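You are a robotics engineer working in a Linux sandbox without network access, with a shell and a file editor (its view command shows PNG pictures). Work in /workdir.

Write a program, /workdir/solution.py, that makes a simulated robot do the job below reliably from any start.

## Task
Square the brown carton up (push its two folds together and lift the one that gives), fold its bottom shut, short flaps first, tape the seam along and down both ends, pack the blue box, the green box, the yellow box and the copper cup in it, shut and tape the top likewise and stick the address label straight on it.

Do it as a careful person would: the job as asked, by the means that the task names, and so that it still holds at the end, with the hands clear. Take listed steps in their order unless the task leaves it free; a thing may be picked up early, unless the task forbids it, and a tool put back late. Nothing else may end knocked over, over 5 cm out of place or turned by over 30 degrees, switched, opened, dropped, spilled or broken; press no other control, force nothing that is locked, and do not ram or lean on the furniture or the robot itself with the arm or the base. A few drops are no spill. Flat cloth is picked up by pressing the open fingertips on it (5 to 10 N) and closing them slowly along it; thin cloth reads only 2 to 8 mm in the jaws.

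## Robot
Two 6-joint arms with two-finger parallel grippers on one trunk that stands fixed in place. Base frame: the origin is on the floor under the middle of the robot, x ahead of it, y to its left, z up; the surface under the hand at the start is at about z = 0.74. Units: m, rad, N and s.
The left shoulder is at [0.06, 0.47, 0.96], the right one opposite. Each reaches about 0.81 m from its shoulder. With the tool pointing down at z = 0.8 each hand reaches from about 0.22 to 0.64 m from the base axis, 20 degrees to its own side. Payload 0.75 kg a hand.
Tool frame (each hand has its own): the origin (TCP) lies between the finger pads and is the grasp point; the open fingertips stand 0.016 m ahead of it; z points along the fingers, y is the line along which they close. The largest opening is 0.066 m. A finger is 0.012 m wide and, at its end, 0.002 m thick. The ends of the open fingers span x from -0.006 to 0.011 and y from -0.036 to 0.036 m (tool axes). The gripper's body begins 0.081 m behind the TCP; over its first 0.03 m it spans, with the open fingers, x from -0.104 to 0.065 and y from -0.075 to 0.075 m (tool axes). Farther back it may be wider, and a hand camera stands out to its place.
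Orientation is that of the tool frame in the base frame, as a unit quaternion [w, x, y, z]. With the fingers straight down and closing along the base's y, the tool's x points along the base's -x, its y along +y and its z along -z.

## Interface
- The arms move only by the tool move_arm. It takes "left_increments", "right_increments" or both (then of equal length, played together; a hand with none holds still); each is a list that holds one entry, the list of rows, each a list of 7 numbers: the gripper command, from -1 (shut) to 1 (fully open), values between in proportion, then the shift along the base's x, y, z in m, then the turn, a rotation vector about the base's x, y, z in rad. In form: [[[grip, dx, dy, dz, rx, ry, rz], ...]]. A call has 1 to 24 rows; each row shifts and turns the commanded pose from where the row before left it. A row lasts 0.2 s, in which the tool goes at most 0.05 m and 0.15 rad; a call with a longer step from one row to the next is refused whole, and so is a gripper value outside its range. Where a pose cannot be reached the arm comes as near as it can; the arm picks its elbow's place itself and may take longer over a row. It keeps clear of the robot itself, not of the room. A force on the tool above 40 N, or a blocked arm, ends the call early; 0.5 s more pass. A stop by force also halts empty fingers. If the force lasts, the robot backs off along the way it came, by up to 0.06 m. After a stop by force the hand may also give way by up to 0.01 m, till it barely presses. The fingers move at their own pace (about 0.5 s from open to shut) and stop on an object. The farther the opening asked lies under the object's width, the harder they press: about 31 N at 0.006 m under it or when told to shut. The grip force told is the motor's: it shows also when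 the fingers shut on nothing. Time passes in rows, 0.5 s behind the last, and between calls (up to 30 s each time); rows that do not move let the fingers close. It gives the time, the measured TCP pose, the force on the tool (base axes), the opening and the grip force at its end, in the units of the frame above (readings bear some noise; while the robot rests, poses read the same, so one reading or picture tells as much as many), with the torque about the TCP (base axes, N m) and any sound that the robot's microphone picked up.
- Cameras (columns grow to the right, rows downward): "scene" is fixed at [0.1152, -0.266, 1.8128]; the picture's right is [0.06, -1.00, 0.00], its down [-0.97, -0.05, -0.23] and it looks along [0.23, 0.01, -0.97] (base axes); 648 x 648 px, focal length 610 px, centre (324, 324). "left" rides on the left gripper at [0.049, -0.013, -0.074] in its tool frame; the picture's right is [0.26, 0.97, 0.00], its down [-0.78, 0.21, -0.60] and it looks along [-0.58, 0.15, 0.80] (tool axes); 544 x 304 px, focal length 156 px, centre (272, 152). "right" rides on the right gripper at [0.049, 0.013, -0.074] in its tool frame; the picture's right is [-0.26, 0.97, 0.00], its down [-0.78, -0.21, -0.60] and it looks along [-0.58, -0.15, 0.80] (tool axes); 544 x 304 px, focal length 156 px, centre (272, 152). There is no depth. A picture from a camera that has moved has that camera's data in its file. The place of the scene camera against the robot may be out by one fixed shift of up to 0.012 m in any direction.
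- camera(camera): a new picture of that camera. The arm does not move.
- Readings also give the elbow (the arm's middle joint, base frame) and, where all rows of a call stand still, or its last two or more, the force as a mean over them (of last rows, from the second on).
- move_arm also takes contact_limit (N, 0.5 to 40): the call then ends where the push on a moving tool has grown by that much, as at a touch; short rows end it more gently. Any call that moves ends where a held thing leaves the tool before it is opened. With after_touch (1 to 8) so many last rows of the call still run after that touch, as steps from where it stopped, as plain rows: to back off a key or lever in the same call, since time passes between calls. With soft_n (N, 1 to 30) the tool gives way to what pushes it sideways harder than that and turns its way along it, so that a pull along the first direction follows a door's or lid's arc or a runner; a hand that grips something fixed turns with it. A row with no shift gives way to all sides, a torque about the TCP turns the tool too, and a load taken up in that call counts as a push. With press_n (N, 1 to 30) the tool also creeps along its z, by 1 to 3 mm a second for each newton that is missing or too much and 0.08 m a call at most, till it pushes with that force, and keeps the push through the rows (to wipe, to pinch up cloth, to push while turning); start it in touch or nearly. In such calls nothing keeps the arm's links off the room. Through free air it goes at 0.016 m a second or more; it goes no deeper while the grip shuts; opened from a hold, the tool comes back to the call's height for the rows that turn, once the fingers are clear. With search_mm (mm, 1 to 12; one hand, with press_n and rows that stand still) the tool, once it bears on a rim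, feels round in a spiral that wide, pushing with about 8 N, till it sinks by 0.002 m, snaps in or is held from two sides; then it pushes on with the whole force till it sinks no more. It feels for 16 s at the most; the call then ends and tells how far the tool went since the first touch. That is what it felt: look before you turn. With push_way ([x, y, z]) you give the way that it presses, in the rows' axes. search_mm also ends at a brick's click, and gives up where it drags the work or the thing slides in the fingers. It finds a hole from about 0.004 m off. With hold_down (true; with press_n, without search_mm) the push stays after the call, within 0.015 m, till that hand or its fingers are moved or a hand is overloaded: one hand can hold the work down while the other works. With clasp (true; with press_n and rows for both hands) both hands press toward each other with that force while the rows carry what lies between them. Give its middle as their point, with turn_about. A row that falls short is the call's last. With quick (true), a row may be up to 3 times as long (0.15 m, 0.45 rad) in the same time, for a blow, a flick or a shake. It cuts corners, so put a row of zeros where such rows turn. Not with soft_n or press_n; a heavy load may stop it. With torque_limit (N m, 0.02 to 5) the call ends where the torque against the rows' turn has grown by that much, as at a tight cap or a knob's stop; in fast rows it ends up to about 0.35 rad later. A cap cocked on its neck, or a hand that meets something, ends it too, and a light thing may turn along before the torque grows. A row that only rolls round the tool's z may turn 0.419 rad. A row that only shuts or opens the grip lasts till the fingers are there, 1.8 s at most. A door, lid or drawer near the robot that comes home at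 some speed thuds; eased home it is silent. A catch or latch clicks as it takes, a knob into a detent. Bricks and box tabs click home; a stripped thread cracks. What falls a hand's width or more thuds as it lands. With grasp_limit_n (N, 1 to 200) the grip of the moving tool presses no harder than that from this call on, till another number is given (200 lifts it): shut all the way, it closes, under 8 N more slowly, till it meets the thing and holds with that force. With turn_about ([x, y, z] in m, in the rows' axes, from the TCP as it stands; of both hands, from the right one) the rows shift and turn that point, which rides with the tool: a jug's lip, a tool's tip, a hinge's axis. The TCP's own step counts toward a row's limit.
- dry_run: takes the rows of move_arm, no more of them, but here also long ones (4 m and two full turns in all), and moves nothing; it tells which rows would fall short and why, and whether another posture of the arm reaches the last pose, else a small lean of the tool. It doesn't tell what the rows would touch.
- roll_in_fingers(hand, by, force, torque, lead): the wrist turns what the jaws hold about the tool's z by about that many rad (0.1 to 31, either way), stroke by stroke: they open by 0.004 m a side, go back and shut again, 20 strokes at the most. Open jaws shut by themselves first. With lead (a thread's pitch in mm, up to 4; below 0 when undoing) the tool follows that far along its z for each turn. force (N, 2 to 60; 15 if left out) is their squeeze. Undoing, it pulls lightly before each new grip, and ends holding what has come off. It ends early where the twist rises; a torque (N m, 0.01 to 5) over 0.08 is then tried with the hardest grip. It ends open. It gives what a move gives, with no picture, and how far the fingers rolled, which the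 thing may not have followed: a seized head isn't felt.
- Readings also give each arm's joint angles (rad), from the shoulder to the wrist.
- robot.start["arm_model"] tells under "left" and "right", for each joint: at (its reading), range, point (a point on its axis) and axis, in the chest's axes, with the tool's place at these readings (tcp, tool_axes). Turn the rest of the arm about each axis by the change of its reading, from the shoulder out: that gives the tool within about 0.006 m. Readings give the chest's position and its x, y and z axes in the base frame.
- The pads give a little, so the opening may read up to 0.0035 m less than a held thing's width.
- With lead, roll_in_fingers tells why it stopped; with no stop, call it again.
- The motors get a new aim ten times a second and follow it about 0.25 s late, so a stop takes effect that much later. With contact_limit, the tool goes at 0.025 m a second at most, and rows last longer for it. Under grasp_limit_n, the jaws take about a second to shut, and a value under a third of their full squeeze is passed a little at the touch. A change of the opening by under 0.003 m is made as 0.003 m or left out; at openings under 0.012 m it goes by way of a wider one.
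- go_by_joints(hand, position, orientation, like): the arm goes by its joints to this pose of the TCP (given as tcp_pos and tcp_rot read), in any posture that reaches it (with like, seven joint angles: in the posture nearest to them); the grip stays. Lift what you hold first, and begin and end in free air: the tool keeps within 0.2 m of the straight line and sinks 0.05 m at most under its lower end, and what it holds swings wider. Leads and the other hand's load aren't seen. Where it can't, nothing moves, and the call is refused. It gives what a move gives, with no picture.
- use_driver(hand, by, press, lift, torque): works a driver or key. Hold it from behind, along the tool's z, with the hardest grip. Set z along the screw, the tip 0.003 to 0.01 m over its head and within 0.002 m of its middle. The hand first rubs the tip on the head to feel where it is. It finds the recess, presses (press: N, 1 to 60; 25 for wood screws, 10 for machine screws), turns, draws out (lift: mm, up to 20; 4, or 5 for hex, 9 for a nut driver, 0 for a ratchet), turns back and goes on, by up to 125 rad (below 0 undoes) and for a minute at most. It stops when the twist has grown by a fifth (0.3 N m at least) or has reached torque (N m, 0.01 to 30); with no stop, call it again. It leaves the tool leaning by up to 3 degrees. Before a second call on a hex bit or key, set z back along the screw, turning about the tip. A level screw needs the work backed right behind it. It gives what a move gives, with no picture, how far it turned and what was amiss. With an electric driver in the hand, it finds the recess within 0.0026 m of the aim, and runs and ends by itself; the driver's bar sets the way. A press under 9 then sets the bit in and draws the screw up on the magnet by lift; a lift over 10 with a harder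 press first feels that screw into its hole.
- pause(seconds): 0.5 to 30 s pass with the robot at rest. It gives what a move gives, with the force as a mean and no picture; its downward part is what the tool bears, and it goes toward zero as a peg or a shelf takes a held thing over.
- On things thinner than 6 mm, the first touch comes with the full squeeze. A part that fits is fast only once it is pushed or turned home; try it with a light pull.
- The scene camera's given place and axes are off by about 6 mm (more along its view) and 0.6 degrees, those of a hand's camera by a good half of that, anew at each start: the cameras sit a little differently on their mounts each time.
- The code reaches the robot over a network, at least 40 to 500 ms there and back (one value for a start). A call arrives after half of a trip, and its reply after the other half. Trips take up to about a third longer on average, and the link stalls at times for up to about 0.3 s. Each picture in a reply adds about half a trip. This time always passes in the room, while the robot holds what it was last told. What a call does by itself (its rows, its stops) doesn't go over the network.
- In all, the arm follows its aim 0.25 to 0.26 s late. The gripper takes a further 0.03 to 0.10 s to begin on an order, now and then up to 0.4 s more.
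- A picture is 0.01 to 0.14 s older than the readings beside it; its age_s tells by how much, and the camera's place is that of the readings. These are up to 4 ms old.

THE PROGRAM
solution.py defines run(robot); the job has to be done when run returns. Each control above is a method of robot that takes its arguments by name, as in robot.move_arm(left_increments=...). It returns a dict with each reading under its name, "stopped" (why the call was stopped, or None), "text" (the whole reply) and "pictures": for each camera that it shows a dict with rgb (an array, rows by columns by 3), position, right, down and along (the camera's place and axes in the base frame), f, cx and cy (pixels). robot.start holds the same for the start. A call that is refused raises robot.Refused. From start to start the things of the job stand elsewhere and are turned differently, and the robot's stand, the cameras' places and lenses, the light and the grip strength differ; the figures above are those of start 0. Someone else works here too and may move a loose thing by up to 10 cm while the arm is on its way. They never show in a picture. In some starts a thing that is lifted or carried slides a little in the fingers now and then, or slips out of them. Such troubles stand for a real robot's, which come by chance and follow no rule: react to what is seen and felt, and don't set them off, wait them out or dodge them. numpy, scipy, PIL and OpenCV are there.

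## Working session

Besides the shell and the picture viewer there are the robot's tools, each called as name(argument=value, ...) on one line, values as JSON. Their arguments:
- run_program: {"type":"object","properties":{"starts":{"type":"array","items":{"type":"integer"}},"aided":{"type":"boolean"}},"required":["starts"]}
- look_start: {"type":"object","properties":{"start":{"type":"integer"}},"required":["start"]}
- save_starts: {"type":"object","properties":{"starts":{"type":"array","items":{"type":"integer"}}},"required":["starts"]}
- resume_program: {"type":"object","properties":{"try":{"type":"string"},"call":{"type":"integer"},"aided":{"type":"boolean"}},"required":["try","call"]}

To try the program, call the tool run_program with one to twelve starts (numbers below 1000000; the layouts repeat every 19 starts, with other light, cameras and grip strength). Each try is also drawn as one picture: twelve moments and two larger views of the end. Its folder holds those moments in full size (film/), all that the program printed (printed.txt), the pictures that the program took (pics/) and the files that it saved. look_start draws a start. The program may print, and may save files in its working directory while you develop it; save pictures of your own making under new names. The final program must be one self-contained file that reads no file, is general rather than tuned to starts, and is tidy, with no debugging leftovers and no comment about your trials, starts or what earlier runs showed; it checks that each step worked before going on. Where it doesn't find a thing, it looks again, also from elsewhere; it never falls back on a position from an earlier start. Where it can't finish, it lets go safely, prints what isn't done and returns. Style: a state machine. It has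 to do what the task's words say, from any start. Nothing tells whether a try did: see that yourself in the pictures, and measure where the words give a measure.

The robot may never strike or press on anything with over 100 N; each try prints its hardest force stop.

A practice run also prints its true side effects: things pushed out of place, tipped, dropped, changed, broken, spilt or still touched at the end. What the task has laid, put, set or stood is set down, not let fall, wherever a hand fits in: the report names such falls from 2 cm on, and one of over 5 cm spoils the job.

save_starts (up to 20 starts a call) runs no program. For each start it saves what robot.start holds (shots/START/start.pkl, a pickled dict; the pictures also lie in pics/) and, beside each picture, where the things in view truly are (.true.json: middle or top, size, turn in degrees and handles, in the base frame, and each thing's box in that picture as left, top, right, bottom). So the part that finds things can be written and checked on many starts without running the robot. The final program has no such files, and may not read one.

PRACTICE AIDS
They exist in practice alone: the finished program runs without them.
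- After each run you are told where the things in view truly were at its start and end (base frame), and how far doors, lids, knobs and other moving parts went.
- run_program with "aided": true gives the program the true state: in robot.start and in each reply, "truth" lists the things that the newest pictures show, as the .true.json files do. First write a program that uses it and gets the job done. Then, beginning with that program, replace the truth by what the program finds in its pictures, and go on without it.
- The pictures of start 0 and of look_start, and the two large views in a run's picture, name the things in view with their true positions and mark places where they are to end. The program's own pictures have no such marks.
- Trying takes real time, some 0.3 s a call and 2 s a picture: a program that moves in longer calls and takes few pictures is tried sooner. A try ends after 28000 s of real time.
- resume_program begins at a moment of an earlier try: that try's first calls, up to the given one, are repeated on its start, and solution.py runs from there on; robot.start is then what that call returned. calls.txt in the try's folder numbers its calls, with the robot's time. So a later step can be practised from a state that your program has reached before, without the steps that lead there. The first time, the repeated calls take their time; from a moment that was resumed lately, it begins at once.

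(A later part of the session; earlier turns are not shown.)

run_program(starts=[224,225,226,227,228,229,230,231,232,233,234,235])

```text
start 224: the program ran to its end; ended at 2663 s after 1860 calls; force stops 0; side effects: none; picture: runs/182_start224/film.png
truly, at the start (base frame, m): brown carton middle [0.34, -0.086, 0.742], turned -80.0 degrees; blue box middle [0.519, 0.067, 0.756], turned -102.0 degrees; brown carton inside top [0.296, -0.094, 0.818], turned -80.0 degrees; green box middle [0.366, 0.306, 0.754], turned -122.0 degrees; yellow box middle [0.42, 0.118, 0.752], turned 38.0 degrees; copper cup middle [0.288, 0.179, 0.761], turned -69.0 degrees; address label middle [0.478, 0.239, 0.815], turned -90.0 degrees; label feeder middle [0.504, 0.239, 0.777], turned -90.0 degrees; brown carton left bottom flap middle [0.251, -0.066, 0.748], turned to 0.0 degrees (shut 90.0, open 0.0); brown carton left wall middle [0.334, -0.052, 0.748], turned to 2.0 degrees (shut 90.0, open 0.0); brown carton front bottom flap middle [0.253, -0.102, 0.742], turned to 0.0 degrees (shut 90.0, open 0.0); brown carton left top flap middle [0.418, -0.037, 0.748], turned to 0.0 degrees (shut 90.0, open 0.0); brown carton front top flap middle [0.428, -0.071, 0.742], turned to 0.0 degrees (shut 90.0, open 0.0); brown carton back bottom flap middle [0.279, -0.249, 0.751], turned to 0.0 degrees (shut 90.0, open 0.0); brown carton back wall middle [0.366, -0.234, 0.751], turned to 178.0 degrees (shut 90.0, open 0.0); brown carton back top flap middle [0.454, -0.219, 0.751], turned to 0.0 degrees (shut 90.0, open 0.0)
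truly, at the end (base frame, m): brown carton middle [0.446, -0.1, 0.792], turned -34.0 degrees; address label middle [0.418, -0.141, 0.845], turned -124.0 degrees
truly, parts that move: brown carton left bottom flap turns from 90 (shut) to 0 (open) degrees: 0 at the start, 0 to 152.9 on the way, 89.7 at the end; brown carton left wall turns from 90 (shut) to 0 (open) degrees: 2 at the start, 2 to 135 on the way, 88.9 at the end; brown carton front bottom flap turns from 90 (shut) to 0 (open) degrees: 0 at the start, -3 to 90.3 on the way, 89.8 at the end; brown carton left top flap turns from 90 (shut) to 0 (open) degrees: 0 at the start, 0 to 151.5 on the way, 90 at the end; brown carton front top flap turns from 90 (shut) to 0 (open) degrees: 0 at the start, -7.2 to 90.3 on the way, 90.3 at the end; brown carton back bottom flap turns from 90 (shut) to 0 (open) degrees: 0 at the start, -10.1 to 90.3 on the way, 90 at the end; brown carton back wall turns from 90 (shut) to 0 (open) degrees: 178 at the start, 45 to 178 on the way, 91.1 at the end; brown carton back top flap turns from 90 (shut) to 0 (open) degrees: 0 at the start, -3.4 to 90.3 on the way, 89.9 at the end
tape: a move was stopped
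The carton is packed, taped and labelled.

start 225: the program ran to its end; ended at 2640 s after 1682 calls; force stops 0; side effects: none; picture: runs/182_start225/film.png
truly, at the start (base frame, m): blue box middle [0.597, -0.031, 0.756], turned -68.0 degrees; brown carton inside top [0.491, -0.229, 0.818], turned -99.0 degrees; green box middle [0.387, 0.153, 0.754], turned 134.0 degrees; yellow box middle [0.431, -0.036, 0.752], turned -155.0 degrees; copper cup middle [0.341, 0.011, 0.761], turned -29.0 degrees; address label middle [0.577, 0.134, 0.815], turned -88.0 degrees; brown carton back bottom flap middle [0.425, -0.371, 0.751], turned to 0.0 degrees (shut 90.0, open 0.0); brown carton front bottom flap middle [0.448, -0.222, 0.742], turned to 0.0 degrees (shut 90.0, open 0.0); brown carton left bottom flap middle [0.457, -0.188, 0.748], turned to 0.0 degrees (shut 90.0, open 0.0); brown carton back wall middle [0.513, -0.384, 0.751], turned to 178.0 degrees (shut 90.0, open 0.0); brown carton left wall middle [0.541, -0.201, 0.748], turned to 2.0 degrees (shut 90.0, open 0.0); brown carton back top flap middle [0.601, -0.397, 0.751], turned to 0.0 degrees (shut 90.0, open 0.0); red gasket middle [0.475, 0.8, 0.745], turned -90.0 degrees; brown carton front top flap middle [0.623, -0.249, 0.742], turned to 0.0 degrees (shut 90.0, open 0.0); brown carton left top flap middle [0.625, -0.213, 0.748], turned to 0.0 degrees (shut 90.0, open 0.0); sight glass middle [0.475, 0.93, 0.775], turned -90.0 degrees
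truly, at the end (base frame, m): brown carton middle [0.428, -0.133, 0.792], turned -32.0 degrees; address label middle [0.402, -0.174, 0.845], turned -122.0 degrees
truly, parts that move: brown carton back bottom flap turns from 90 (shut) to 0 (open) degrees: 0 at the start, -8.4 to 90.3 on the way, 89.8 at the end; brown carton front bottom flap turns from 90 (shut) to 0 (open) degrees: 0 at the start, -5 to 90.3 on the way, 89.8 at the end; brown carton left bottom flap turns from 90 (shut) to 0 (open) degrees: 0 at the start, 0 to 151.7 on the way, 89.7 at the end; brown carton back wall turns from 90 (shut) to 0 (open) degrees: 178 at the start, 45 to 178 on the way, 90.8 at the end; brown carton left wall turns from 90 (shut) to 0 (open) degrees: 2 at the start, 2 to 135 on the way, 89.2 at the end; brown carton back top flap turns from 90 (shut) to 0 (open) degrees: 0 at the start, -5.3 to 90.3 on the way, 89.8 at the end; brown carton front top flap turns from 90 (shut) to 0 (open) degrees: 0 at the start, -6.2 to 90.3 on the way, 90.3 at the end; brown carton left top flap turns from 90 (shut) to 0 (open) degrees: 0 at the start, -0.3 to 148.1 on the way, 90 at the end
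pack: the hands are held back
pack: there is nothing between the hands
pack: the yellow box is not between the fingers
pack: the yellow box is not where the hand can get at it
The carton is packed, taped and labelled.

start 226: the program ran to its end; ended at 2858 s after 1723 calls; force stops 0; side effects: none; picture: runs/182_start226/film.png
truly, at the start (base frame, m): brown carton middle [0.371, -0.166, 0.742], turned -119.0 degrees; blue box middle [0.534, -0.036, 0.756], turned 88.0 degrees; brown carton inside top [0.332, -0.145, 0.818], turned -119.0 degrees; green box middle [0.267, 0.164, 0.754], turned -38.0 degrees; yellow box middle [0.43, 0.132, 0.752], turned 121.0 degrees; copper cup middle [0.444, 0.046, 0.761], turned -86.0 degrees; address label middle [0.531, 0.14, 0.815], turned -93.0 degrees; label feeder middle [0.557, 0.139, 0.777], turned -93.0 degrees; brown carton front bottom flap middle [0.293, -0.123, 0.742], turned to 0.0 degrees (shut 90.0, open 0.0); brown carton left bottom flap middle [0.314, -0.094, 0.748], turned to 0.0 degrees (shut 90.0, open 0.0); brown carton left wall middle [0.388, -0.135, 0.748], turned to 2.0 degrees (shut 90.0, open 0.0); brown carton back bottom flap middle [0.221, -0.255, 0.751], turned to 0.0 degrees (shut 90.0, open 0.0); brown carton back wall middle [0.299, -0.298, 0.751], turned to 178.0 degrees (shut 90.0, open 0.0); brown carton left top flap middle [0.463, -0.176, 0.748], turned to 0.0 degrees (shut 90.0, open 0.0); brown carton front top flap middle [0.449, -0.209, 0.742], turned to 0.0 degrees (shut 90.0, open 0.0); brown carton back top flap middle [0.377, -0.34, 0.751], turned to 0.0 degrees (shut 90.0, open 0.0)
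truly, at the end (base frame, m): brown carton middle [0.419, -0.176, 0.792], turned -39.0 degrees; address label middle [0.385, -0.218, 0.845], turned -130.0 degrees; red tape gun middle [0.415, -0.557, 0.769], turned 15.0 degrees; brown carton back top flap middle [0.348, -0.267, 0.843], turned to 90.0 degrees (shut 90.0, open 0.0); brown carton back wall middle [0.323, -0.296, 0.792], turned to 91.3 degrees (shut 90.0, open 0.0)
truly, parts that move: brown carton front bottom flap turns from 90 (shut) to 0 (open) degrees: 0 at the start, 0 to 90.3 on the way, 89.8 at the end; brown carton left bottom flap turns from 90 (shut) to 0 (open) degrees: 0 at the start, 0 to 151.1 on the way, 89.7 at the end; brown carton left wall turns from 90 (shut) to 0 (open) degrees: 2 at the start, 2 to 135 on the way, 88.7 at the end; brown carton back bottom flap turns from 90 (shut) to 0 (open) degrees: 0 at the start, -11.5 to 90.3 on the way, 89.9 at the end; brown carton back wall turns from 90 (shut) to 0 (open) degrees: 178 at the start, 45 to 178 on the way, 91.3 at the end; brown carton left top flap turns from 90 (shut) to 0 (open) degrees: 0 at the start, 0 to 150.4 on the way, 90 at the end; brown carton front top flap turns from 90 (shut) to 0 (open) degrees: 0 at the start, -9.9 to 90.3 on the way, 90.3 at the end; brown carton back top flap turns from 90 (shut) to 0 (open) degrees: 0 at the start, -2.4 to 90.3 on the way, 90 at the end
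pack: a move was stopped
The carton is packed, taped and labelled.

start 227: the program ran to its end; ended at 591 s after 240 calls; force stops 0; side effects: none; picture: runs/182_start227/film.png
truly, at the start (base frame, m): brown carton middle [0.41, -0.181, 0.742], turned -74.0 degrees; blue box middle [0.433, 0.034, 0.756], turned 6.0 degrees; brown carton inside top [0.367, -0.193, 0.818], turned -74.0 degrees; green box middle [0.275, 0.01, 0.754], turned -62.0 degrees; yellow box middle [0.267, 0.239, 0.752], turned 38.0 degrees; copper cup middle [0.285, 0.116, 0.761], turned 110.0 degrees; address label middle [0.464, 0.165, 0.815], turned -109.0 degrees; brown carton left bottom flap middle [0.318, -0.17, 0.748], turned to 0.0 degrees (shut 90.0, open 0.0); brown carton left wall middle [0.4, -0.147, 0.748], turned to 2.0 degrees (shut 90.0, open 0.0); brown carton front bottom flap middle [0.324, -0.205, 0.742], turned to 0.0 degrees (shut 90.0, open 0.0); label feeder middle [0.489, 0.157, 0.777], turned -109.0 degrees; brown carton left top flap middle [0.482, -0.124, 0.748], turned to 0.0 degrees (shut 90.0, open 0.0); brown carton back bottom flap middle [0.365, -0.349, 0.751], turned to 0.0 degrees (shut 90.0, open 0.0); brown carton back wall middle [0.45, -0.325, 0.751], turned to 178.0 degrees (shut 90.0, open 0.0); brown carton front top flap middle [0.495, -0.157, 0.742], turned to 0.0 degrees (shut 90.0, open 0.0); brown carton right bottom flap middle [0.378, -0.382, 0.744], turned to -0.0 degrees (shut 90.0, open 0.0)
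truly, at the end (base frame, m): brown carton middle [0.41, -0.181, 0.742], turned -74.0 degrees; blue box middle [0.315, 0.184, 0.756], turned -1.0 degrees; brown carton inside top [0.367, -0.193, 0.818], turned -74.0 degrees; green box middle [0.435, 0.327, 0.754], turned -60.0 degrees; copper cup middle [0.338, 0.28, 0.761], turned 103.0 degrees; address label middle [0.464, 0.165, 0.815], turned -109.0 degrees
truly, parts that move: brown carton left bottom flap turns from 90 (shut) to 0 (open) degrees: 0 at the start, 0 to 0 on the way, 0 at the end; brown carton left wall turns from 90 (shut) to 0 (open) degrees: 2 at the start, 2 to 2 on the way, 2 at the end; brown carton front bottom flap turns from 90 (shut) to 0 (open) degrees: 0 at the start, 0 to 0 on the way, 0 at the end; brown carton left top flap turns from 90 (shut) to 0 (open) degrees: 0 at the start, 0 to 0 on the way, 0 at the end; brown carton back bottom flap turns from 90 (shut) to 0 (open) degrees: 0 at the start, 0 to 0 on the way, 0 at the end; brown carton back wall turns from 90 (shut) to 0 (open) degrees: 178 at the start, 178 to 178 on the way, 178 at the end; brown carton front top flap turns from 90 (shut) to 0 (open) degrees: 0 at the start, 0 to 0 on the way, 0 at the end; brown carton right bottom flap turns from 90 (shut) to 0 (open) degrees: -0 at the start, -0 to -0 on the way, -0 at the end
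square: there is no way to move the yellow box
square: there is no room to square the carton
square: there is no room to square the carton
square: there is no room to square the carton
square: there is no room to square the carton
square: there is no room to square the carton
square: there is no room to square the carton
square: there is no room to square the carton
square: there is no room to square the carton
square: there is no room to square the carton
square: there is no room to square the carton
square: there is no room to square the carton
square: there is no room to square the carton
square: there is no room to square the carton
square: there is no room to square the carton
square: there is no room to square the carton
square: there is no room to square the carton
square: there is no room to square the carton
square: there is no room to square the carton
square: there is no room to square the carton
square: there is no room to square the carton
Not done: square the carton; fold and tape the bottom; pack the carton; fold and tape the top; stick the label on; put the tape gun back

start 228: the program ran to its end; ended at 2078 s after 1445 calls; force stops 0; side effects: none; picture: runs/182_start228/film.png
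truly, at the start (base frame, m): brown carton middle [0.371, -0.263, 0.742], turned -81.0 degrees; blue box middle [0.393, 0.156, 0.756], turned 113.0 degrees; brown carton inside top [0.327, -0.271, 0.818], turned -81.0 degrees; green box middle [0.287, -0.033, 0.754], turned 15.0 degrees; yellow box middle [0.393, -0.022, 0.752], turned 109.0 degrees; copper cup middle [0.239, 0.062, 0.761], turned 165.0 degrees; address label middle [0.525, 0.078, 0.815], turned -94.0 degrees; label feeder middle [0.551, 0.076, 0.777], turned -94.0 degrees; brown carton front bottom flap middle [0.283, -0.278, 0.742], turned to 0.0 degrees (shut 90.0, open 0.0); brown carton left bottom flap middle [0.281, -0.243, 0.748], turned to 0.0 degrees (shut 90.0, open 0.0); brown carton left wall middle [0.365, -0.229, 0.748], turned to 2.0 degrees (shut 90.0, open 0.0); brown carton back bottom flap middle [0.308, -0.426, 0.751], turned to 0.0 degrees (shut 90.0, open 0.0); brown carton back wall middle [0.395, -0.411, 0.751], turned to 178.0 degrees (shut 90.0, open 0.0); brown carton left top flap middle [0.449, -0.215, 0.748], turned to 0.0 degrees (shut 90.0, open 0.0); brown carton front top flap middle [0.458, -0.249, 0.742], turned to 0.0 degrees (shut 90.0, open 0.0); brown carton back top flap middle [0.483, -0.396, 0.751], turned to 0.0 degrees (shut 90.0, open 0.0)
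truly, at the end (base frame, m): brown carton middle [0.416, -0.185, 0.792], turned -42.0 degrees; address label middle [0.382, -0.221, 0.845], turned -132.0 degrees; red tape gun middle [0.402, -0.603, 0.769], turned 5.0 degrees; brown carton back top flap middle [0.338, -0.271, 0.843], turned to 89.9 degrees (shut 90.0, open 0.0); brown carton back wall middle [0.313, -0.3, 0.792], turned to 90.3 degrees (shut 90.0, open 0.0); brown carton right top flap middle [0.419, -0.292, 0.839], turned to 90.0 degrees (shut 90.0, open 0.0)
truly, parts that move: brown carton front bottom flap turns from 90 (shut) to 0 (open) degrees: 0 at the start, 0 to 90.3 on the way, 89.8 at the end; brown carton left bottom flap turns from 90 (shut) to 0 (open) degrees: 0 at the start, 0 to 152.5 on the way, 89.7 at the end; brown carton left wall turns from 90 (shut) to 0 (open) degrees: 2 at the start, 2 to 135 on the way, 89.7 at the end; brown carton back bottom flap turns from 90 (shut) to 0 (open) degrees: 0 at the start, -7.4 to 90.4 on the way, 90 at the end; brown carton back wall turns from 90 (shut) to 0 (open) degrees: 178 at the start, 45 to 178 on the way, 90.3 at the end; brown carton left top flap turns from 90 (shut) to 0 (open) degrees: 0 at the start, 0 to 149.4 on the way, 90 at the end; brown carton front top flap turns from 90 (shut) to 0 (open) degrees: 0 at the start, -7.6 to 90.3 on the way, 90.3 at the end; brown carton back top flap turns from 90 (shut) to 0 (open) degrees: 0 at the start, -2.2 to 90.3 on the way, 89.9 at the end
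pack: the copper cup is not where the hand can get at it
The carton is packed, taped and labelled.

start 229: the program ran to its end; ended at 2059 s after 1481 calls; force stops 0; side effects: none; picture: runs/182_start229/film.png
truly, at the start (base frame, m): brown carton middle [0.391, -0.144, 0.742], turned -94.0 degrees; blue box middle [0.536, 0.044, 0.756], turned 167.0 degrees; brown carton inside top [0.346, -0.14, 0.818], turned -94.0 degrees; green box middle [0.357, 0.03, 0.754], turned -36.0 degrees; yellow box middle [0.37, 0.273, 0.752], turned 140.0 degrees; copper cup middle [0.389, 0.16, 0.761], turned -117.0 degrees; address label middle [0.531, 0.205, 0.815], turned -77.0 degrees; brown carton left wall middle [0.393, -0.109, 0.748], turned to 2.0 degrees (shut 90.0, open 0.0); brown carton left bottom flap middle [0.309, -0.102, 0.748], turned to 0.0 degrees (shut 90.0, open 0.0); brown carton front bottom flap middle [0.302, -0.137, 0.742], turned to 0.0 degrees (shut 90.0, open 0.0); brown carton left top flap middle [0.478, -0.115, 0.748], turned to 0.0 degrees (shut 90.0, open 0.0); brown carton front top flap middle [0.479, -0.15, 0.742], turned to 0.0 degrees (shut 90.0, open 0.0); brown carton back wall middle [0.38, -0.293, 0.751], turned to 178.0 degrees (shut 90.0, open 0.0); brown carton back bottom flap middle [0.291, -0.286, 0.751], turned to 0.0 degrees (shut 90.0, open 0.0); brown carton back top flap middle [0.468, -0.3, 0.751], turned to 0.0 degrees (shut 90.0, open 0.0); label feeder middle [0.556, 0.211, 0.777], turned -77.0 degrees
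truly, at the end (base frame, m): brown carton middle [0.44, -0.127, 0.792], turned -36.0 degrees; address label middle [0.412, -0.167, 0.845], turned -126.0 degrees
truly, parts that move: brown carton left wall turns from 90 (shut) to 0 (open) degrees: 2 at the start, 2 to 135 on the way, 89.6 at the end; brown carton left bottom flap turns from 90 (shut) to 0 (open) degrees: 0 at the start, 0 to 151.1 on the way, 89.7 at the end; brown carton front bottom flap turns from 90 (shut) to 0 (open) degrees: 0 at the start, -1.4 to 90.4 on the way, 90 at the end; brown carton left top flap turns from 90 (shut) to 0 (open) degrees: 0 at the start, 0 to 147.6 on the way, 90 at the end; brown carton front top flap turns from 90 (shut) to 0 (open) degrees: 0 at the start, -8.6 to 90.3 on the way, 90.3 at the end; brown carton back wall turns from 90 (shut) to 0 (open) degrees: 178 at the start, 45 to 178 on the way, 90.4 at the end; brown carton back bottom flap turns from 90 (shut) to 0 (open) degrees: 0 at the start, -9 to 90.3 on the way, 89.9 at the end; brown carton back top flap turns from 90 (shut) to 0 (open) degrees: 0 at the start, -2.9 to 90.3 on the way, 89.9 at the end
The carton is packed, taped and labelled.

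start 230: the program ran to its end; ended at 1959 s after 1409 calls; force stops 0; side effects: none; picture: runs/182_start230/film.png
truly, at the start (base frame, m): brown carton middle [0.42, -0.125, 0.742], turned -90.0 degrees; blue box middle [0.539, 0.047, 0.756], turned -13.0 degrees; brown carton inside top [0.375, -0.125, 0.818], turned -90.0 degrees; green box middle [0.354, 0.036, 0.754], turned -15.0 degrees; yellow box middle [0.414, 0.164, 0.752], turned -107.0 degrees; copper cup middle [0.351, 0.262, 0.761], turned -135.0 degrees; address label middle [0.52, 0.185, 0.815], turned -90.0 degrees; brown carton left bottom flap middle [0.335, -0.09, 0.748], turned to 0.0 degrees (shut 90.0, open 0.0); brown carton front bottom flap middle [0.331, -0.125, 0.742], turned to 0.0 degrees (shut 90.0, open 0.0); label feeder middle [0.546, 0.185, 0.777], turned -90.0 degrees; brown carton left wall middle [0.42, -0.09, 0.748], turned to 2.0 degrees (shut 90.0, open 0.0); brown carton back bottom flap middle [0.331, -0.275, 0.751], turned to 0.0 degrees (shut 90.0, open 0.0); brown carton back wall middle [0.42, -0.275, 0.751], turned to 178.0 degrees (shut 90.0, open 0.0); brown carton left top flap middle [0.505, -0.09, 0.748], turned to 0.0 degrees (shut 90.0, open 0.0); brown carton front top flap middle [0.509, -0.125, 0.742], turned to 0.0 degrees (shut 90.0, open 0.0); brown carton back top flap middle [0.509, -0.275, 0.751], turned to 0.0 degrees (shut 90.0, open 0.0)
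truly, at the end (base frame, m): brown carton middle [0.407, -0.087, 0.792], turned -37.0 degrees; address label middle [0.379, -0.125, 0.845], turned -127.0 degrees; red tape gun middle [0.447, -0.496, 0.769], turned 12.0 degrees
truly, parts that move: brown carton left bottom flap turns from 90 (shut) to 0 (open) degrees: 0 at the start, 0 to 150.8 on the way, 89.7 at the end; brown carton front bottom flap turns from 90 (shut) to 0 (open) degrees: 0 at the start, -1.7 to 90.3 on the way, 89.9 at the end; brown carton left wall turns from 90 (shut) to 0 (open) degrees: 2 at the start, 2 to 135 on the way, 89.2 at the end; brown carton back bottom flap turns from 90 (shut) to 0 (open) degrees: 0 at the start, -11.6 to 90.4 on the way, 90 at the end; brown carton back wall turns from 90 (shut) to 0 (open) degrees: 178 at the start, 45 to 178 on the way, 90.8 at the end; brown carton left top flap turns from 90 (shut) to 0 (open) degrees: 0 at the start, 0 to 150.1 on the way, 90 at the end; brown carton front top flap turns from 90 (shut) to 0 (open) degrees: 0 at the start, -9 to 90.3 on the way, 90.3 at the end; brown carton back top flap turns from 90 (shut) to 0 (open) degrees: 0 at the start, -0.7 to 90.3 on the way, 89.9 at the end
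The carton is packed, taped and labelled.

start 231: the program ran to its end; ended at 2242 s after 1482 calls; force stops 0; side effects: none; picture: runs/182_start231/film.png
truly, at the start (base frame, m): brown carton middle [0.371, -0.148, 0.742], turned -79.0 degrees; blue box middle [0.496, 0.051, 0.756], turned -140.0 degrees; brown carton inside top [0.327, -0.157, 0.818], turned -79.0 degrees; green box middle [0.275, 0.03, 0.754], turned 141.0 degrees; yellow box middle [0.396, 0.179, 0.752], turned -1.0 degrees; copper cup middle [0.271, 0.133, 0.761], turned -138.0 degrees; address label middle [0.504, 0.215, 0.815], turned -77.0 degrees; label feeder middle [0.529, 0.221, 0.777], turned -77.0 degrees; brown carton left bottom flap middle [0.28, -0.13, 0.748], turned to 0.0 degrees (shut 90.0, open 0.0); brown carton left wall middle [0.364, -0.114, 0.748], turned to 2.0 degrees (shut 90.0, open 0.0); brown carton front bottom flap middle [0.283, -0.166, 0.742], turned to 0.0 degrees (shut 90.0, open 0.0); brown carton left top flap middle [0.447, -0.097, 0.748], turned to 0.0 degrees (shut 90.0, open 0.0); brown carton front top flap middle [0.458, -0.131, 0.742], turned to 0.0 degrees (shut 90.0, open 0.0); brown carton back bottom flap middle [0.313, -0.313, 0.751], turned to 0.0 degrees (shut 90.0, open 0.0); brown carton back wall middle [0.4, -0.295, 0.751], turned to 178.0 degrees (shut 90.0, open 0.0); brown carton back top flap middle [0.487, -0.278, 0.751], turned to 0.0 degrees (shut 90.0, open 0.0)
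truly, at the end (base frame, m): brown carton middle [0.422, -0.168, 0.792], turned -41.0 degrees; address label middle [0.387, -0.204, 0.845], turned -133.0 degrees; red tape gun middle [0.432, -0.514, 0.769], turned 17.0 degrees; brown carton back top flap middle [0.347, -0.256, 0.843], turned to 89.9 degrees (shut 90.0, open 0.0); brown carton back wall middle [0.322, -0.285, 0.792], turned to 91.2 degrees (shut 90.0, open 0.0)
truly, parts that move: brown carton left bottom flap turns from 90 (shut) to 0 (open) degrees: 0 at the start, 0 to 147.6 on the way, 89.7 at the end; brown carton left wall turns from 90 (shut) to 0 (open) degrees: 2 at the start, 2 to 135 on the way, 88.8 at the end; brown carton front bottom flap turns from 90 (shut) to 0 (open) degrees: 0 at the start, -1.5 to 90.3 on the way, 89.9 at the end; brown carton left top flap turns from 90 (shut) to 0 (open) degrees: 0 at the start, 0 to 150.5 on the way, 90 at the end; brown carton front top flap turns from 90 (shut) to 0 (open) degrees: 0 at the start, -9.7 to 90.3 on the way, 90.3 at the end; brown carton back bottom flap turns from 90 (shut) to 0 (open) degrees: 0 at the start, -9.4 to 90.3 on the way, 90 at the end; brown carton back wall turns from 90 (shut) to 0 (open) degrees: 178 at the start, 45 to 178 on the way, 91.2 at the end; brown carton back top flap turns from 90 (shut) to 0 (open) degrees: 0 at the start, -3.3 to 90.3 on the way, 89.9 at the end
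The carton is packed, taped and labelled.

start 232: the program ran to its end; ended at 2546 s after 1642 calls; force stops 0; side effects: none; picture: runs/182_start232/film.png
truly, at the start (base frame, m): brown carton middle [0.329, -0.165, 0.742], turned -85.0 degrees; blue box middle [0.546, -0.085, 0.756], turned -82.0 degrees; brown carton inside top [0.285, -0.169, 0.818], turned -85.0 degrees; green box middle [0.438, 0.057, 0.754], turned 76.0 degrees; yellow box middle [0.325, 0.272, 0.752], turned 68.0 degrees; copper cup middle [0.283, 0.028, 0.761], turned -85.0 degrees; address label middle [0.563, 0.154, 0.815], turned -69.0 degrees; brown carton back wall middle [0.342, -0.315, 0.751], turned to 178.0 degrees (shut 90.0, open 0.0); brown carton left wall middle [0.326, -0.13, 0.748], turned to 2.0 degrees (shut 90.0, open 0.0); brown carton front top flap middle [0.418, -0.158, 0.742], turned to 0.0 degrees (shut 90.0, open 0.0); brown carton back top flap middle [0.43, -0.307, 0.751], turned to 0.0 degrees (shut 90.0, open 0.0); brown carton left top flap middle [0.411, -0.123, 0.748], turned to 0.0 degrees (shut 90.0, open 0.0); brown carton front bottom flap middle [0.241, -0.173, 0.742], turned to 0.0 degrees (shut 90.0, open 0.0); brown carton left bottom flap middle [0.242, -0.137, 0.748], turned to 0.0 degrees (shut 90.0, open 0.0); brown carton back bottom flap middle [0.253, -0.322, 0.751], turned to 0.0 degrees (shut 90.0, open 0.0); label feeder middle [0.587, 0.163, 0.777], turned -69.0 degrees
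truly, at the end (base frame, m): brown carton middle [0.443, -0.127, 0.792], turned -35.0 degrees; address label middle [0.416, -0.17, 0.846], turned -125.0 degrees; red tape gun middle [0.419, -0.455, 0.769], turned 15.0 degrees
truly, parts that move: brown carton back wall turns from 90 (shut) to 0 (open) degrees: 178 at the start, 45 to 178 on the way, 91.1 at the end; brown carton left wall turns from 90 (shut) to 0 (open) degrees: 2 at the start, 2 to 135 on the way, 88.9 at the end; brown carton front top flap turns from 90 (shut) to 0 (open) degrees: 0 at the start, -4.2 to 90.3 on the way, 90.2 at the end; brown carton back top flap turns from 90 (shut) to 0 (open) degrees: 0 at the start, -2.3 to 90.3 on the way, 89.8 at the end; brown carton left top flap turns from 90 (shut) to 0 (open) degrees: 0 at the start, 0 to 150.6 on the way, 89.9 at the end; brown carton front bottom flap turns from 90 (shut) to 0 (open) degrees: 0 at the start, -2.6 to 90.3 on the way, 89.9 at the end; brown carton left bottom flap turns from 90 (shut) to 0 (open) degrees: 0 at the start, 0 to 152.9 on the way, 89.7 at the end; brown carton back bottom flap turns from 90 (shut) to 0 (open) degrees: 0 at the start, -6.4 to 90.4 on the way, 90 at the end
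tape: the tape has parted
The carton is packed, taped and labelled.

start 233: the program ran to its end; ended at 2057 s after 1518 calls; force stops 0; side effects: none; picture: runs/182_start233/film.png
truly, at the start (base frame, m): brown carton middle [0.388, -0.102, 0.742], turned -83.0 degrees; blue box middle [0.302, 0.337, 0.756], turned -96.0 degrees; brown carton inside top [0.343, -0.107, 0.818], turned -83.0 degrees; green box middle [0.367, 0.07, 0.754], turned 172.0 degrees; yellow box middle [0.415, 0.248, 0.752], turned -93.0 degrees; copper cup middle [0.297, 0.196, 0.761], turned -71.0 degrees; address label middle [0.52, 0.185, 0.815], turned -56.0 degrees; brown carton left bottom flap middle [0.299, -0.078, 0.748], turned to 0.0 degrees (shut 90.0, open 0.0); brown carton front bottom flap middle [0.299, -0.113, 0.742], turned to 0.0 degrees (shut 90.0, open 0.0); brown carton left wall middle [0.383, -0.067, 0.748], turned to 2.0 degrees (shut 90.0, open 0.0); label feeder middle [0.541, 0.199, 0.777], turned -56.0 degrees; brown carton back bottom flap middle [0.319, -0.262, 0.751], turned to 0.0 degrees (shut 90.0, open 0.0); brown carton left top flap middle [0.467, -0.056, 0.748], turned to 0.0 degrees (shut 90.0, open 0.0); brown carton back wall middle [0.407, -0.25, 0.751], turned to 178.0 degrees (shut 90.0, open 0.0); brown carton front top flap middle [0.476, -0.09, 0.742], turned to 0.0 degrees (shut 90.0, open 0.0); brown carton back top flap middle [0.495, -0.239, 0.751], turned to 0.0 degrees (shut 90.0, open 0.0)
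truly, at the end (base frame, m): brown carton middle [0.401, -0.137, 0.792], turned -29.0 degrees; address label middle [0.376, -0.177, 0.845], turned -120.0 degrees; red tape gun middle [0.355, -0.451, 0.769], turned 17.0 degrees
truly, parts that move: brown carton left bottom flap turns from 90 (shut) to 0 (open) degrees: 0 at the start, 0 to 152.1 on the way, 89.7 at the end; brown carton front bottom flap turns from 90 (shut) to 0 (open) degrees: 0 at the start, -1.7 to 90.3 on the way, 89.9 at the end; brown carton left wall turns from 90 (shut) to 0 (open) degrees: 2 at the start, 2 to 135 on the way, 89.2 at the end; brown carton back bottom flap turns from 90 (shut) to 0 (open) degrees: 0 at the start, -8.2 to 90.3 on the way, 90 at the end; brown carton left top flap turns from 90 (shut) to 0 (open) degrees: 0 at the start, 0 to 151.8 on the way, 90 at the end; brown carton back wall turns from 90 (shut) to 0 (open) degrees: 178 at the start, 45 to 178 on the way, 90.8 at the end; brown carton front top flap turns from 90 (shut) to 0 (open) degrees: 0 at the start, -8 to 90.3 on the way, 90.3 at the end; brown carton back top flap turns from 90 (shut) to 0 (open) degrees: 0 at the start, -3.2 to 90.3 on the way, 89.9 at the end
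The carton is packed, taped and labelled.

start 234: the program ran to its end; ended at 2134 s after 1551 calls; force stops 0; side effects: none; picture: runs/182_start234/film.png
truly, at the start (base frame, m): blue box middle [0.508, 0.162, 0.756], turned -2.0 degrees; brown carton inside top [0.359, -0.08, 0.818], turned -85.0 degrees; green box middle [0.279, 0.096, 0.754], turned -139.0 degrees; yellow box middle [0.394, 0.172, 0.752], turned 152.0 degrees; copper cup middle [0.222, 0.193, 0.761], turned -90.0 degrees; address label middle [0.4, 0.306, 0.815], turned -93.0 degrees; brown carton left bottom flap middle [0.316, -0.048, 0.748], turned to 0.0 degrees (shut 90.0, open 0.0); brown carton front bottom flap middle [0.315, -0.083, 0.742], turned to 0.0 degrees (shut 90.0, open 0.0); brown carton left wall middle [0.401, -0.041, 0.748], turned to 2.0 degrees (shut 90.0, open 0.0); brown carton back bottom flap middle [0.328, -0.233, 0.751], turned to 0.0 degrees (shut 90.0, open 0.0); brown carton back wall middle [0.416, -0.225, 0.751], turned to 178.0 degrees (shut 90.0, open 0.0); brown carton left top flap middle [0.486, -0.034, 0.748], turned to 0.0 degrees (shut 90.0, open 0.0); brown carton front top flap middle [0.492, -0.069, 0.742], turned to 0.0 degrees (shut 90.0, open 0.0); brown carton back top flap middle [0.505, -0.218, 0.751], turned to 0.0 degrees (shut 90.0, open 0.0); label feeder middle [0.426, 0.305, 0.777], turned -93.0 degrees; red tape gun middle [0.375, -0.423, 0.769], turned 1.0 degrees
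truly, at the end (base frame, m): brown carton middle [0.443, -0.11, 0.792], turned -37.0 degrees; address label middle [0.413, -0.149, 0.845], turned -128.0 degrees; red tape gun middle [0.386, -0.44, 0.769], turned -9.0 degrees
truly, parts that move: brown carton left bottom flap turns from 90 (shut) to 0 (open) degrees: 0 at the start, 0 to 151.4 on the way, 89.7 at the end; brown carton front bottom flap turns from 90 (shut) to 0 (open) degrees: 0 at the start, -0.9 to 90.3 on the way, 90 at the end; brown carton left wall turns from 90 (shut) to 0 (open) degrees: 2 at the start, 2 to 135 on the way, 89.4 at the end; brown carton back bottom flap turns from 90 (shut) to 0 (open) degrees: 0 at the start, -6.5 to 90.3 on the way, 90 at the end; brown carton back wall turns from 90 (shut) to 0 (open) degrees: 178 at the start, 45 to 178 on the way, 90.6 at the end; brown carton left top flap turns from 90 (shut) to 0 (open) degrees: 0 at the start, 0 to 150.4 on the way, 90 at the end; brown carton front top flap turns from 90 (shut) to 0 (open) degrees: 0 at the start, -6.4 to 90.3 on the way, 90.3 at the end; brown carton back top flap turns from 90 (shut) to 0 (open) degrees: 0 at the start, -1.7 to 90.3 on the way, 89.8 at the end
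pack: a move was stopped
pack: the green box is not between the fingers
The carton is packed, taped and labelled.

start 235: the program ran to its end; ended at 2635 s after 1762 calls; force stops 0; side effects: none; picture: runs/182_start235/film.png
truly, at the start (base frame, m): brown carton middle [0.379, -0.188, 0.742], turned -98.0 degrees; blue box middle [0.615, -0.047, 0.756], turned -94.0 degrees; brown carton inside top [0.334, -0.181, 0.818], turned -98.0 degrees; green box middle [0.524, 0.226, 0.754], turned 71.0 degrees; yellow box middle [0.277, 0.112, 0.752], turned -110.0 degrees; copper cup middle [0.335, 0.193, 0.761], turned 165.0 degrees; address label middle [0.414, 0.024, 0.815], turned -56.0 degrees; label feeder middle [0.435, 0.039, 0.777], turned -56.0 degrees; brown carton back top flap middle [0.445, -0.349, 0.751], turned to 0.0 degrees (shut 90.0, open 0.0); brown carton back wall middle [0.357, -0.336, 0.751], turned to 178.0 degrees (shut 90.0, open 0.0); brown carton front top flap middle [0.466, -0.201, 0.742], turned to 0.0 degrees (shut 90.0, open 0.0); brown carton left top flap middle [0.468, -0.165, 0.748], turned to 0.0 degrees (shut 90.0, open 0.0); brown carton back bottom flap middle [0.269, -0.324, 0.751], turned to 0.0 degrees (shut 90.0, open 0.0); brown carton left wall middle [0.384, -0.153, 0.748], turned to 2.0 degrees (shut 90.0, open 0.0); brown carton front bottom flap middle [0.291, -0.175, 0.742], turned to 0.0 degrees (shut 90.0, open 0.0); brown carton left bottom flap middle [0.3, -0.141, 0.748], turned to 0.0 degrees (shut 90.0, open 0.0)
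truly, at the end (base frame, m): brown carton middle [0.387, -0.171, 0.792], turned -40.0 degrees; address label middle [0.347, -0.216, 0.845], turned -125.0 degrees; brown carton back top flap middle [0.316, -0.262, 0.843], turned to 90.1 degrees (shut 90.0, open 0.0); brown carton back wall middle [0.291, -0.291, 0.792], turned to 91.0 degrees (shut 90.0, open 0.0); red tape gun middle [0.441, -0.577, 0.769], turned -33.0 degrees; brown carton right top flap middle [0.396, -0.279, 0.839], turned to 90.0 degrees (shut 90.0, open 0.0)
truly, parts that move: brown carton back top flap turns from 90 (shut) to 0 (open) degrees: 0 at the start, -1.9 to 90.3 on the way, 90.1 at the end; brown carton back wall turns from 90 (shut) to 0 (open) degrees: 178 at the start, 45 to 178 on the way, 91 at the end; brown carton front top flap turns from 90 (shut) to 0 (open) degrees: 0 at the start, -8.2 to 90.3 on the way, 90.3 at the end; brown carton left top flap turns from 90 (shut) to 0 (open) degrees: 0 at the start, 0 to 151 on the way, 90 at the end; brown carton back bottom flap turns from 90 (shut) to 0 (open) degrees: 0 at the start, -7.7 to 90.5 on the way, 89.9 at the end; brown carton left wall turns from 90 (shut) to 0 (open) degrees: 2 at the start, 2 to 135 on the way, 89 at the end; brown carton front bottom flap turns from 90 (shut) to 0 (open) degrees: 0 at the start, -1.1 to 90.7 on the way, 89.9 at the end; brown carton left bottom flap turns from 90 (shut) to 0 (open) degrees: 0 at the start, 0 to 151 on the way, 89.7 at the end
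tape: a move was stopped
pack: the copper cup is not between the fingers
The carton is packed, taped and labelled.
```

```bash
cd /workdir; cp -r src /tmp/src_182; sed -n 1,40p runs/182_start227/log.txt | cut -c1-200; ls runs/182_start227 | tr '\n' ' '; cat src/58_squaring.py | head -120; tools/bs 182 2>&1 | cut -c1-220 | head -70
```

```text
0 survey
93 square
    94 seen C(412,-182) y-74 r90 a2 s0,0,0,0 l0,0,0,0
  > 94 take left copper cup
115 square
    119 seen C(412,-182) y-74 r90 a2 s0,0,0,0 l0,0,0,0
  > 119 take left blue box
144 square
    148 seen C(412,-183) y-74 r90 a2 s0,0,0,0 l0,0,0,0
  > 148 take left green box
172 square
    176 seen C(412,-183) y-74 r90 a2 s0,0,0,0 l0,0,0,0
  SETBACK 176 there is no way to move the yellow box ['clear_one', 'make_room']
178 square
    179 seen C(412,-182) y-74 r90 a2 s0,0,0,0 l0,0,0,0
  SETBACK 179 there is no room to square the carton []
181 square
    182 seen C(412,-182) y-74 r90 a2 s0,0,0,0 l0,0,0,0
  SETBACK 182 there is no room to square the carton []
184 square
    185 seen C(412,-182) y-74 r90 a2 s0,0,0,0 l0,0,0,0
  SETBACK 185 there is no room to square the carton []
187 square
    188 seen C(412,-182) y-74 r90 a2 s0,0,0,0 l0,0,0,0
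  SETBACK 188 there is no room to square the carton []
190 square
    191 seen C(412,-182) y-74 r90 a2 s0,0,0,0 l0,0,0,0
  SETBACK 191 there is no room to square the carton []
193 square
    194 seen C(412,-182) y-74 r90 a2 s0,0,0,0 l0,0,0,0
  SETBACK 194 there is no room to square the carton []
196 square
    197 seen C(412,-183) y-74 r90 a2 s0,0,0,0 l0,0,0,0
  SETBACK 197 there is no room to square the carton []
199 square
    200 seen C(412,-182) y-74 r90 a2 s0,0,0,0 l0,0,0,0
  SETBACK 200 there is no room to square the carton []
202 square
    203 seen C(412,-182) y-74 r90 a2 s0,0,0,0 l0,0,0,0
  SETBACK 203 there is no room to square the carton []
calls.txt ck_0.pkl ck_115.pkl ck_144.pkl ck_172.pkl ck_178.pkl ck_181.pkl ck_184.pkl ck_187.pkl ck_190.pkl ck_193.pkl ck_196.pkl ck_199.pkl ck_202.pkl ck_205.pkl ck_208.pkl ck_211.pkl ck_214.pkl ck_217.pkl ck_220.pkl ck_223.pkl ck_226.pkl ck_229.pkl ck_232.pkl ck_235.pkl ck_93.pkl ck_sb176.pkl ck_sb179.pkl ck_sb182.pkl ck_sb185.pkl ck_sb188.pkl ck_sb191.pkl ck_sb194.pkl ck_sb197.pkl ck_sb200.pkl ck_sb203.pkl ck_sb206.pkl ck_sb209.pkl ck_sb212.pkl ck_sb215.pkl ck_sb218.pkl ck_sb221.pkl ck_sb224.pkl ck_sb227.pkl ck_sb230.pkl ck_sb233.pkl ck_sb236.pkl film film.png log.txt pics printed.txt solution.py # ---------------------------------------------------------------- squaring

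# Angles of the walls: they gape enough for a finger; a flap can be pinched; the fold has been cracked;
# the tube can be stood up; the fence must go; pressed, they push the front wall out from under them; they stay square after.
GAPING, OPEN, CRACKED, RAISED, FENCE_UNTIL, LEANING, OVERBENT = 11, 35, 54, 84, 85, 115, 135
LIFT_ANGLES = (2, 6, 10, 14, 18, 24, 32, 42, 54, 66, 76, 85, 95, 105, 115, 125, 135)
FENCE_GAP, CRACKING_FORCE = 0.005, 13
# Half the length and width of the flat carton, and how far from its middle it bears on the table.
FLAT_HALF, GYRATION = ((INNER_LENGTH + INNER_WIDTH) / 2, HALF_HEIGHT + FLAP), 0.13
Squaring = namedtuple("Squaring", "place frame overbent fence lifter")


def table_frame(carton):
    """For the carton on its front wall: the frame on the table under the left fold, with x towards the right fold."""
    return planar(*apply(carton.T, X * -INNER_LENGTH / 2)[:2], bearing(carton.T[:3, 0]))


def angles_between(low, high):
    return [angle for angle in LIFT_ANGLES if low < angle <= high]


def lifter_pose(frame, angle, flip, overdrive=0.0, astride=True):
    """The open right hand at the right fold, at an angle (degrees) of the walls. It is either astride the fold,
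    with one finger beside the wall and the other just over the top, or has a fingertip in the crease."""
    tilt, below = (22, 0.015) if astride else (15, 0.0005)
    R = leaning(-X, rad(tilt)) @ turn(Z * flip * math.pi / 2)
    fold = vec(INNER_LENGTH + INNER_WIDTH * math.cos(rad(angle)), 0, CARD + INNER_WIDTH * math.sin(rad(angle)))
    outwards = np.interp(angle, (2, 90), (0, CARD)) - below * math.tan(rad(min(tilt, 90 - angle)))
    tip = fold + vec(outwards - overdrive, 0, -below)
    return frame @ tips_at(tip + R[:, 1] * np.sign(R[2, 1]) * FULL_OPENING / 2, R)


def plan_fence(arm, carton, frame, solids):
    """How the shut left hand stands on the table as a stop for the left fold: first with the edge of its fingertips
    as high as the crease, so that a push opens the fold, then leaning back out of the wall's way."""
    paths, costs, along = [], [], frame[:3, 0]
    risen = Solids(carton.as_if(angle=rad(FENCE_UNTIL)).boxes())
    for skew, tilt in itertools.product(rad([0, -15, 15, -30, 30, -45, 45]), rad([40, 45, 52, 58])):
        first, last = (frame @ tips_at(X * -FENCE_GAP + Z * 0.01 * math.sin(lean) - R @ X * -0.0055, R)
                       for lean in (tilt if deg(carton.angle) > GAPING else rad(20), tilt) for R in [leaning(heading(skew), lean)])
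        if arm.hand_gap(last, risen, 0) > 0.008:
            paths.append([moved(first, Z * 0.05), first, last, moved(last, Z * 0.012 - along * 0.029),
                          moved(last, Z * 0.06 - last[:3, 2] * 0.015 - along * 0.05)])
            costs.append(0.4 * abs(skew) + 0.3 * tilt)
    return arm.choose(paths, np.array(costs), solids, 0)


def plan_lifter(arm, carton, frame, overbent, solids):
    start, paths = deg(carton.angle), []
    for flip in (1, -1):
        behind = lifter_pose(frame, start, flip, -0.01, start > GAPING)
        paths.append([moved(behind, Z * 0.06), behind] + [lifter_pose(frame, angle, flip) for angle in angles_between(max(start, GAPING), overbent)])
    return arm.choose(paths, 0, solids, FULL_OPENING)


def plan_squaring(body, carton, solids, least, overbent):
    """How the hands raise the walls; None if no plan scores the least."""
    rising = [box for angle in (14, 24, 42, 76, 100, overbent) if rad(angle) > carton.angle for box in carton.as_if(angle=rad(angle)).boxes()]
    if solids.gap(rising) < 0.009 + 0.02 * least:
        return None
    for aside in (0, -0.035):
        frame = table_frame(carton) @ pose(Y * aside)
        lifter = plan_lifter(body.right, carton, frame, overbent, solids)
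        fence = lifter and lifter.score > least + 0.25 and plan_fence(body.left, carton, frame, solids)
        if fence and fence.score > least - 3 * abs(aside):
            return Squaring(carton.T, frame, overbent, fence, lifter)
    return None


def squaring_place(bench, solids):
    """The plan for the nearest pose of the carton in which it can be squared with ease, or else at all; or None.
    It is turned only if need be. Where room is short, the hand leads the walls only till they lean."""
    body, carton, now = bench.body, bench.carton, bearing(bench.carton.T[:3, 0])
    places = [resting(x, y, yaw, ON_FRONT) for x, y, yaw in itertools.product(
        np.arange(max(0.325, bench.near_edge + 0.09), 0.5, 0.015), np.arange(-0.29, 0.02, 0.01), [now, *rad(range(-100, -64, 7))])]
    places.sort(key=lambda T: np.linalg.norm(flat(T[:3, 3] - carton.T[:3, 3])) + 0.3 * (abs(turn_between(carton.T, T)) > 0.01))
    places = [T for T in places if solids.gap(carton.as_if(T).boxes()) > 0.004]
    for least, margin, overbent in ((0.15, 0.01, OVERBENT), (0.05, 0.005, OVERBENT), (0.05, 0.005, LEANING),
                                    (-0.1, 0.003, LEANING), (-0.1, 0.003, LEANING - 10), (-0.2, 0, LEANING - 15)):
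        def plan_at(T):
            return plan_squaring(body, carton.as_if(T, carton.angle if deg(carton.angle) > OPEN else FLAT), solids, least, overbent)

        plan = plan_squaring(body, carton, solids, least - 0.1, overbent) or next((
            plan_at(T) for T in places if all(plan_at(moved(T, Y * off)) for off in (0, margin, -margin))
            and clear_path(carton, slide_path(carton, T), solids) > margin / 3), None)
        if plan:
            return plan
    return None


def squaring_room(bench, plan):
    """The boxes that the carton, on its way and when it rises, and the left arm take up."""
    carton = bench.carton
    return ([box for T in slide_path(carton, plan.place) for box in carton.as_if(T).boxes()]
            + carton.as_if(plan.place, rad(plan.overbent)).boxes()
            + [box for q in plan.fence.joints[1:3] for box in bench.body.left.boxes(q)])


def swing_round(bench, spin):
    """Turn the flat carton by a push against its rim near a corner; pressed from above it would only follow straight.
    It turns about a point beyond its middle. False if there is no room for that."""
    body, carton, solids = bench.body, bench.carton, bench.solids(bench.carton)
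    middle, best = table_frame(carton) @ pose(X * FLAT_HALF[0]), None
    for side, (spot, inwards) in itertools.product((1, -1), ((vec(0.14, -FLAT_HALF[1], 0), Y), (vec(-FLAT_HALF[0], -0.08, 0), X))):
        mirror = side * vec(np.sign(spin), 1, 1)
        spot, inwards = apply(middle, spot * mirror), middle[:3, :3] @ (inwards * mirror)
        lever = np.cross(spot - middle[:3, 3], inwards)[2]
        pivot = middle[:3, 3] + np.cross(Z, inwards) * GYRATION ** 2 / lever
        arc = np.array([swung(np.eye(4), pivot, Z * angle) for angle in np.linspace(0, spin, 2 + int(abs(spin) / 0.07))])
        if clear_path(carton, arc @ carton.T, solids) < 0.006:
            continue
        touches = [tips_at(spot - inwards * 0.005 + Z * (0.003 + 0.006 * math.sin(tilt)), leaning(turn(Z * skew) @ -inwards, tilt) @ turn(Z * flip))
                   for skew, tilt, flip in itertools.product(rad([0, -45, 45, -80, 80]), rad([5, 20, 35]), (0, math.pi))]
        paths = [[moved(T, Z * 0.06 - inwards * 0.012), moved(T, -inwards * 0.012), *arc @ T, moved(arc[-1] @ T, Z * 0.06 - inwards * 0.015)]
                 for T in touches]
        for arm in body.arms:
            choice = arm.choose(paths, 0.02 / abs(lever), solids, 0)
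            if choice and (best is None or choice.score > best[1].score):
                best = arm, choice, arc[-1] @ carton.T
    if best:
== 182_start224 tape x3 1860 END done
  745 a move was stopped [down_the_wall, go]
== 182_start225 tape x2 1682 END done
  693 the hands are held back [bring, lay_on_side, g, clasp_and_lead, clasp]
  779 there is nothing between the hands [bring, lay_on_side, g, clasp_and_lead, clasp]
  1037 the yellow box is not between the fingers [pack, g, take, check_hold]
  1059 the yellow box is not where the hand can get at it [pack, g, take, approach]
== 182_start226 tape x3 1723 END done
  1209 a move was stopped [pack, g, take, go]
== 182_start227 tape x0 
  176 there is no way to move the yellow box [clear_one, make_room]
  179 there is no room to square the carton []
  182 there is no room to square the carton []
  185 there is no room to square the carton []
  188 there is no room to square the carton []
  191 there is no room to square the carton []
  194 there is no room to square the carton []
  197 there is no room to square the carton []
  200 there is no room to square the carton []
  203 there is no room to square the carton []
  206 there is no room to square the carton []
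  209 there is no room to square the carton []
  212 there is no room to square the carton []
  215 there is no room to square the carton []
  218 there is no room to square the carton []
  221 there is no room to square the carton []
  224 there is no room to square the carton []
  227 there is no room to square the carton []
  230 there is no room to square the carton []
  233 there is no room to square the carton []
  236 there is no room to square the carton []
== 182_start228 tape x2 1445 END done
  928 the copper cup is not where the hand can get at it [pack, g, take, approach]
== 182_start229 tape x2 1481 END done
== 182_start230 tape x2 1409 END done
== 182_start231 tape x2 1482 END done
== 182_start232 tape x3 1642 END done
  561 the tape has parted [along_the_top, roll, rips]
== 182_start233 tape x2 1518 END done
== 182_start234 tape x2 1551 END done
  753 a move was stopped [pack, transfer, g, take, go]
  848 the green box is not between the fingers [pack, transfer, g, take, check_hold]
== 182_start235 tape x3 1762 END done
  642 a move was stopped [up_the_wall, stick_on_wall, go]
  1214 the copper cup is not between the fingers [pack, transfer, g, take, check_hold]
```

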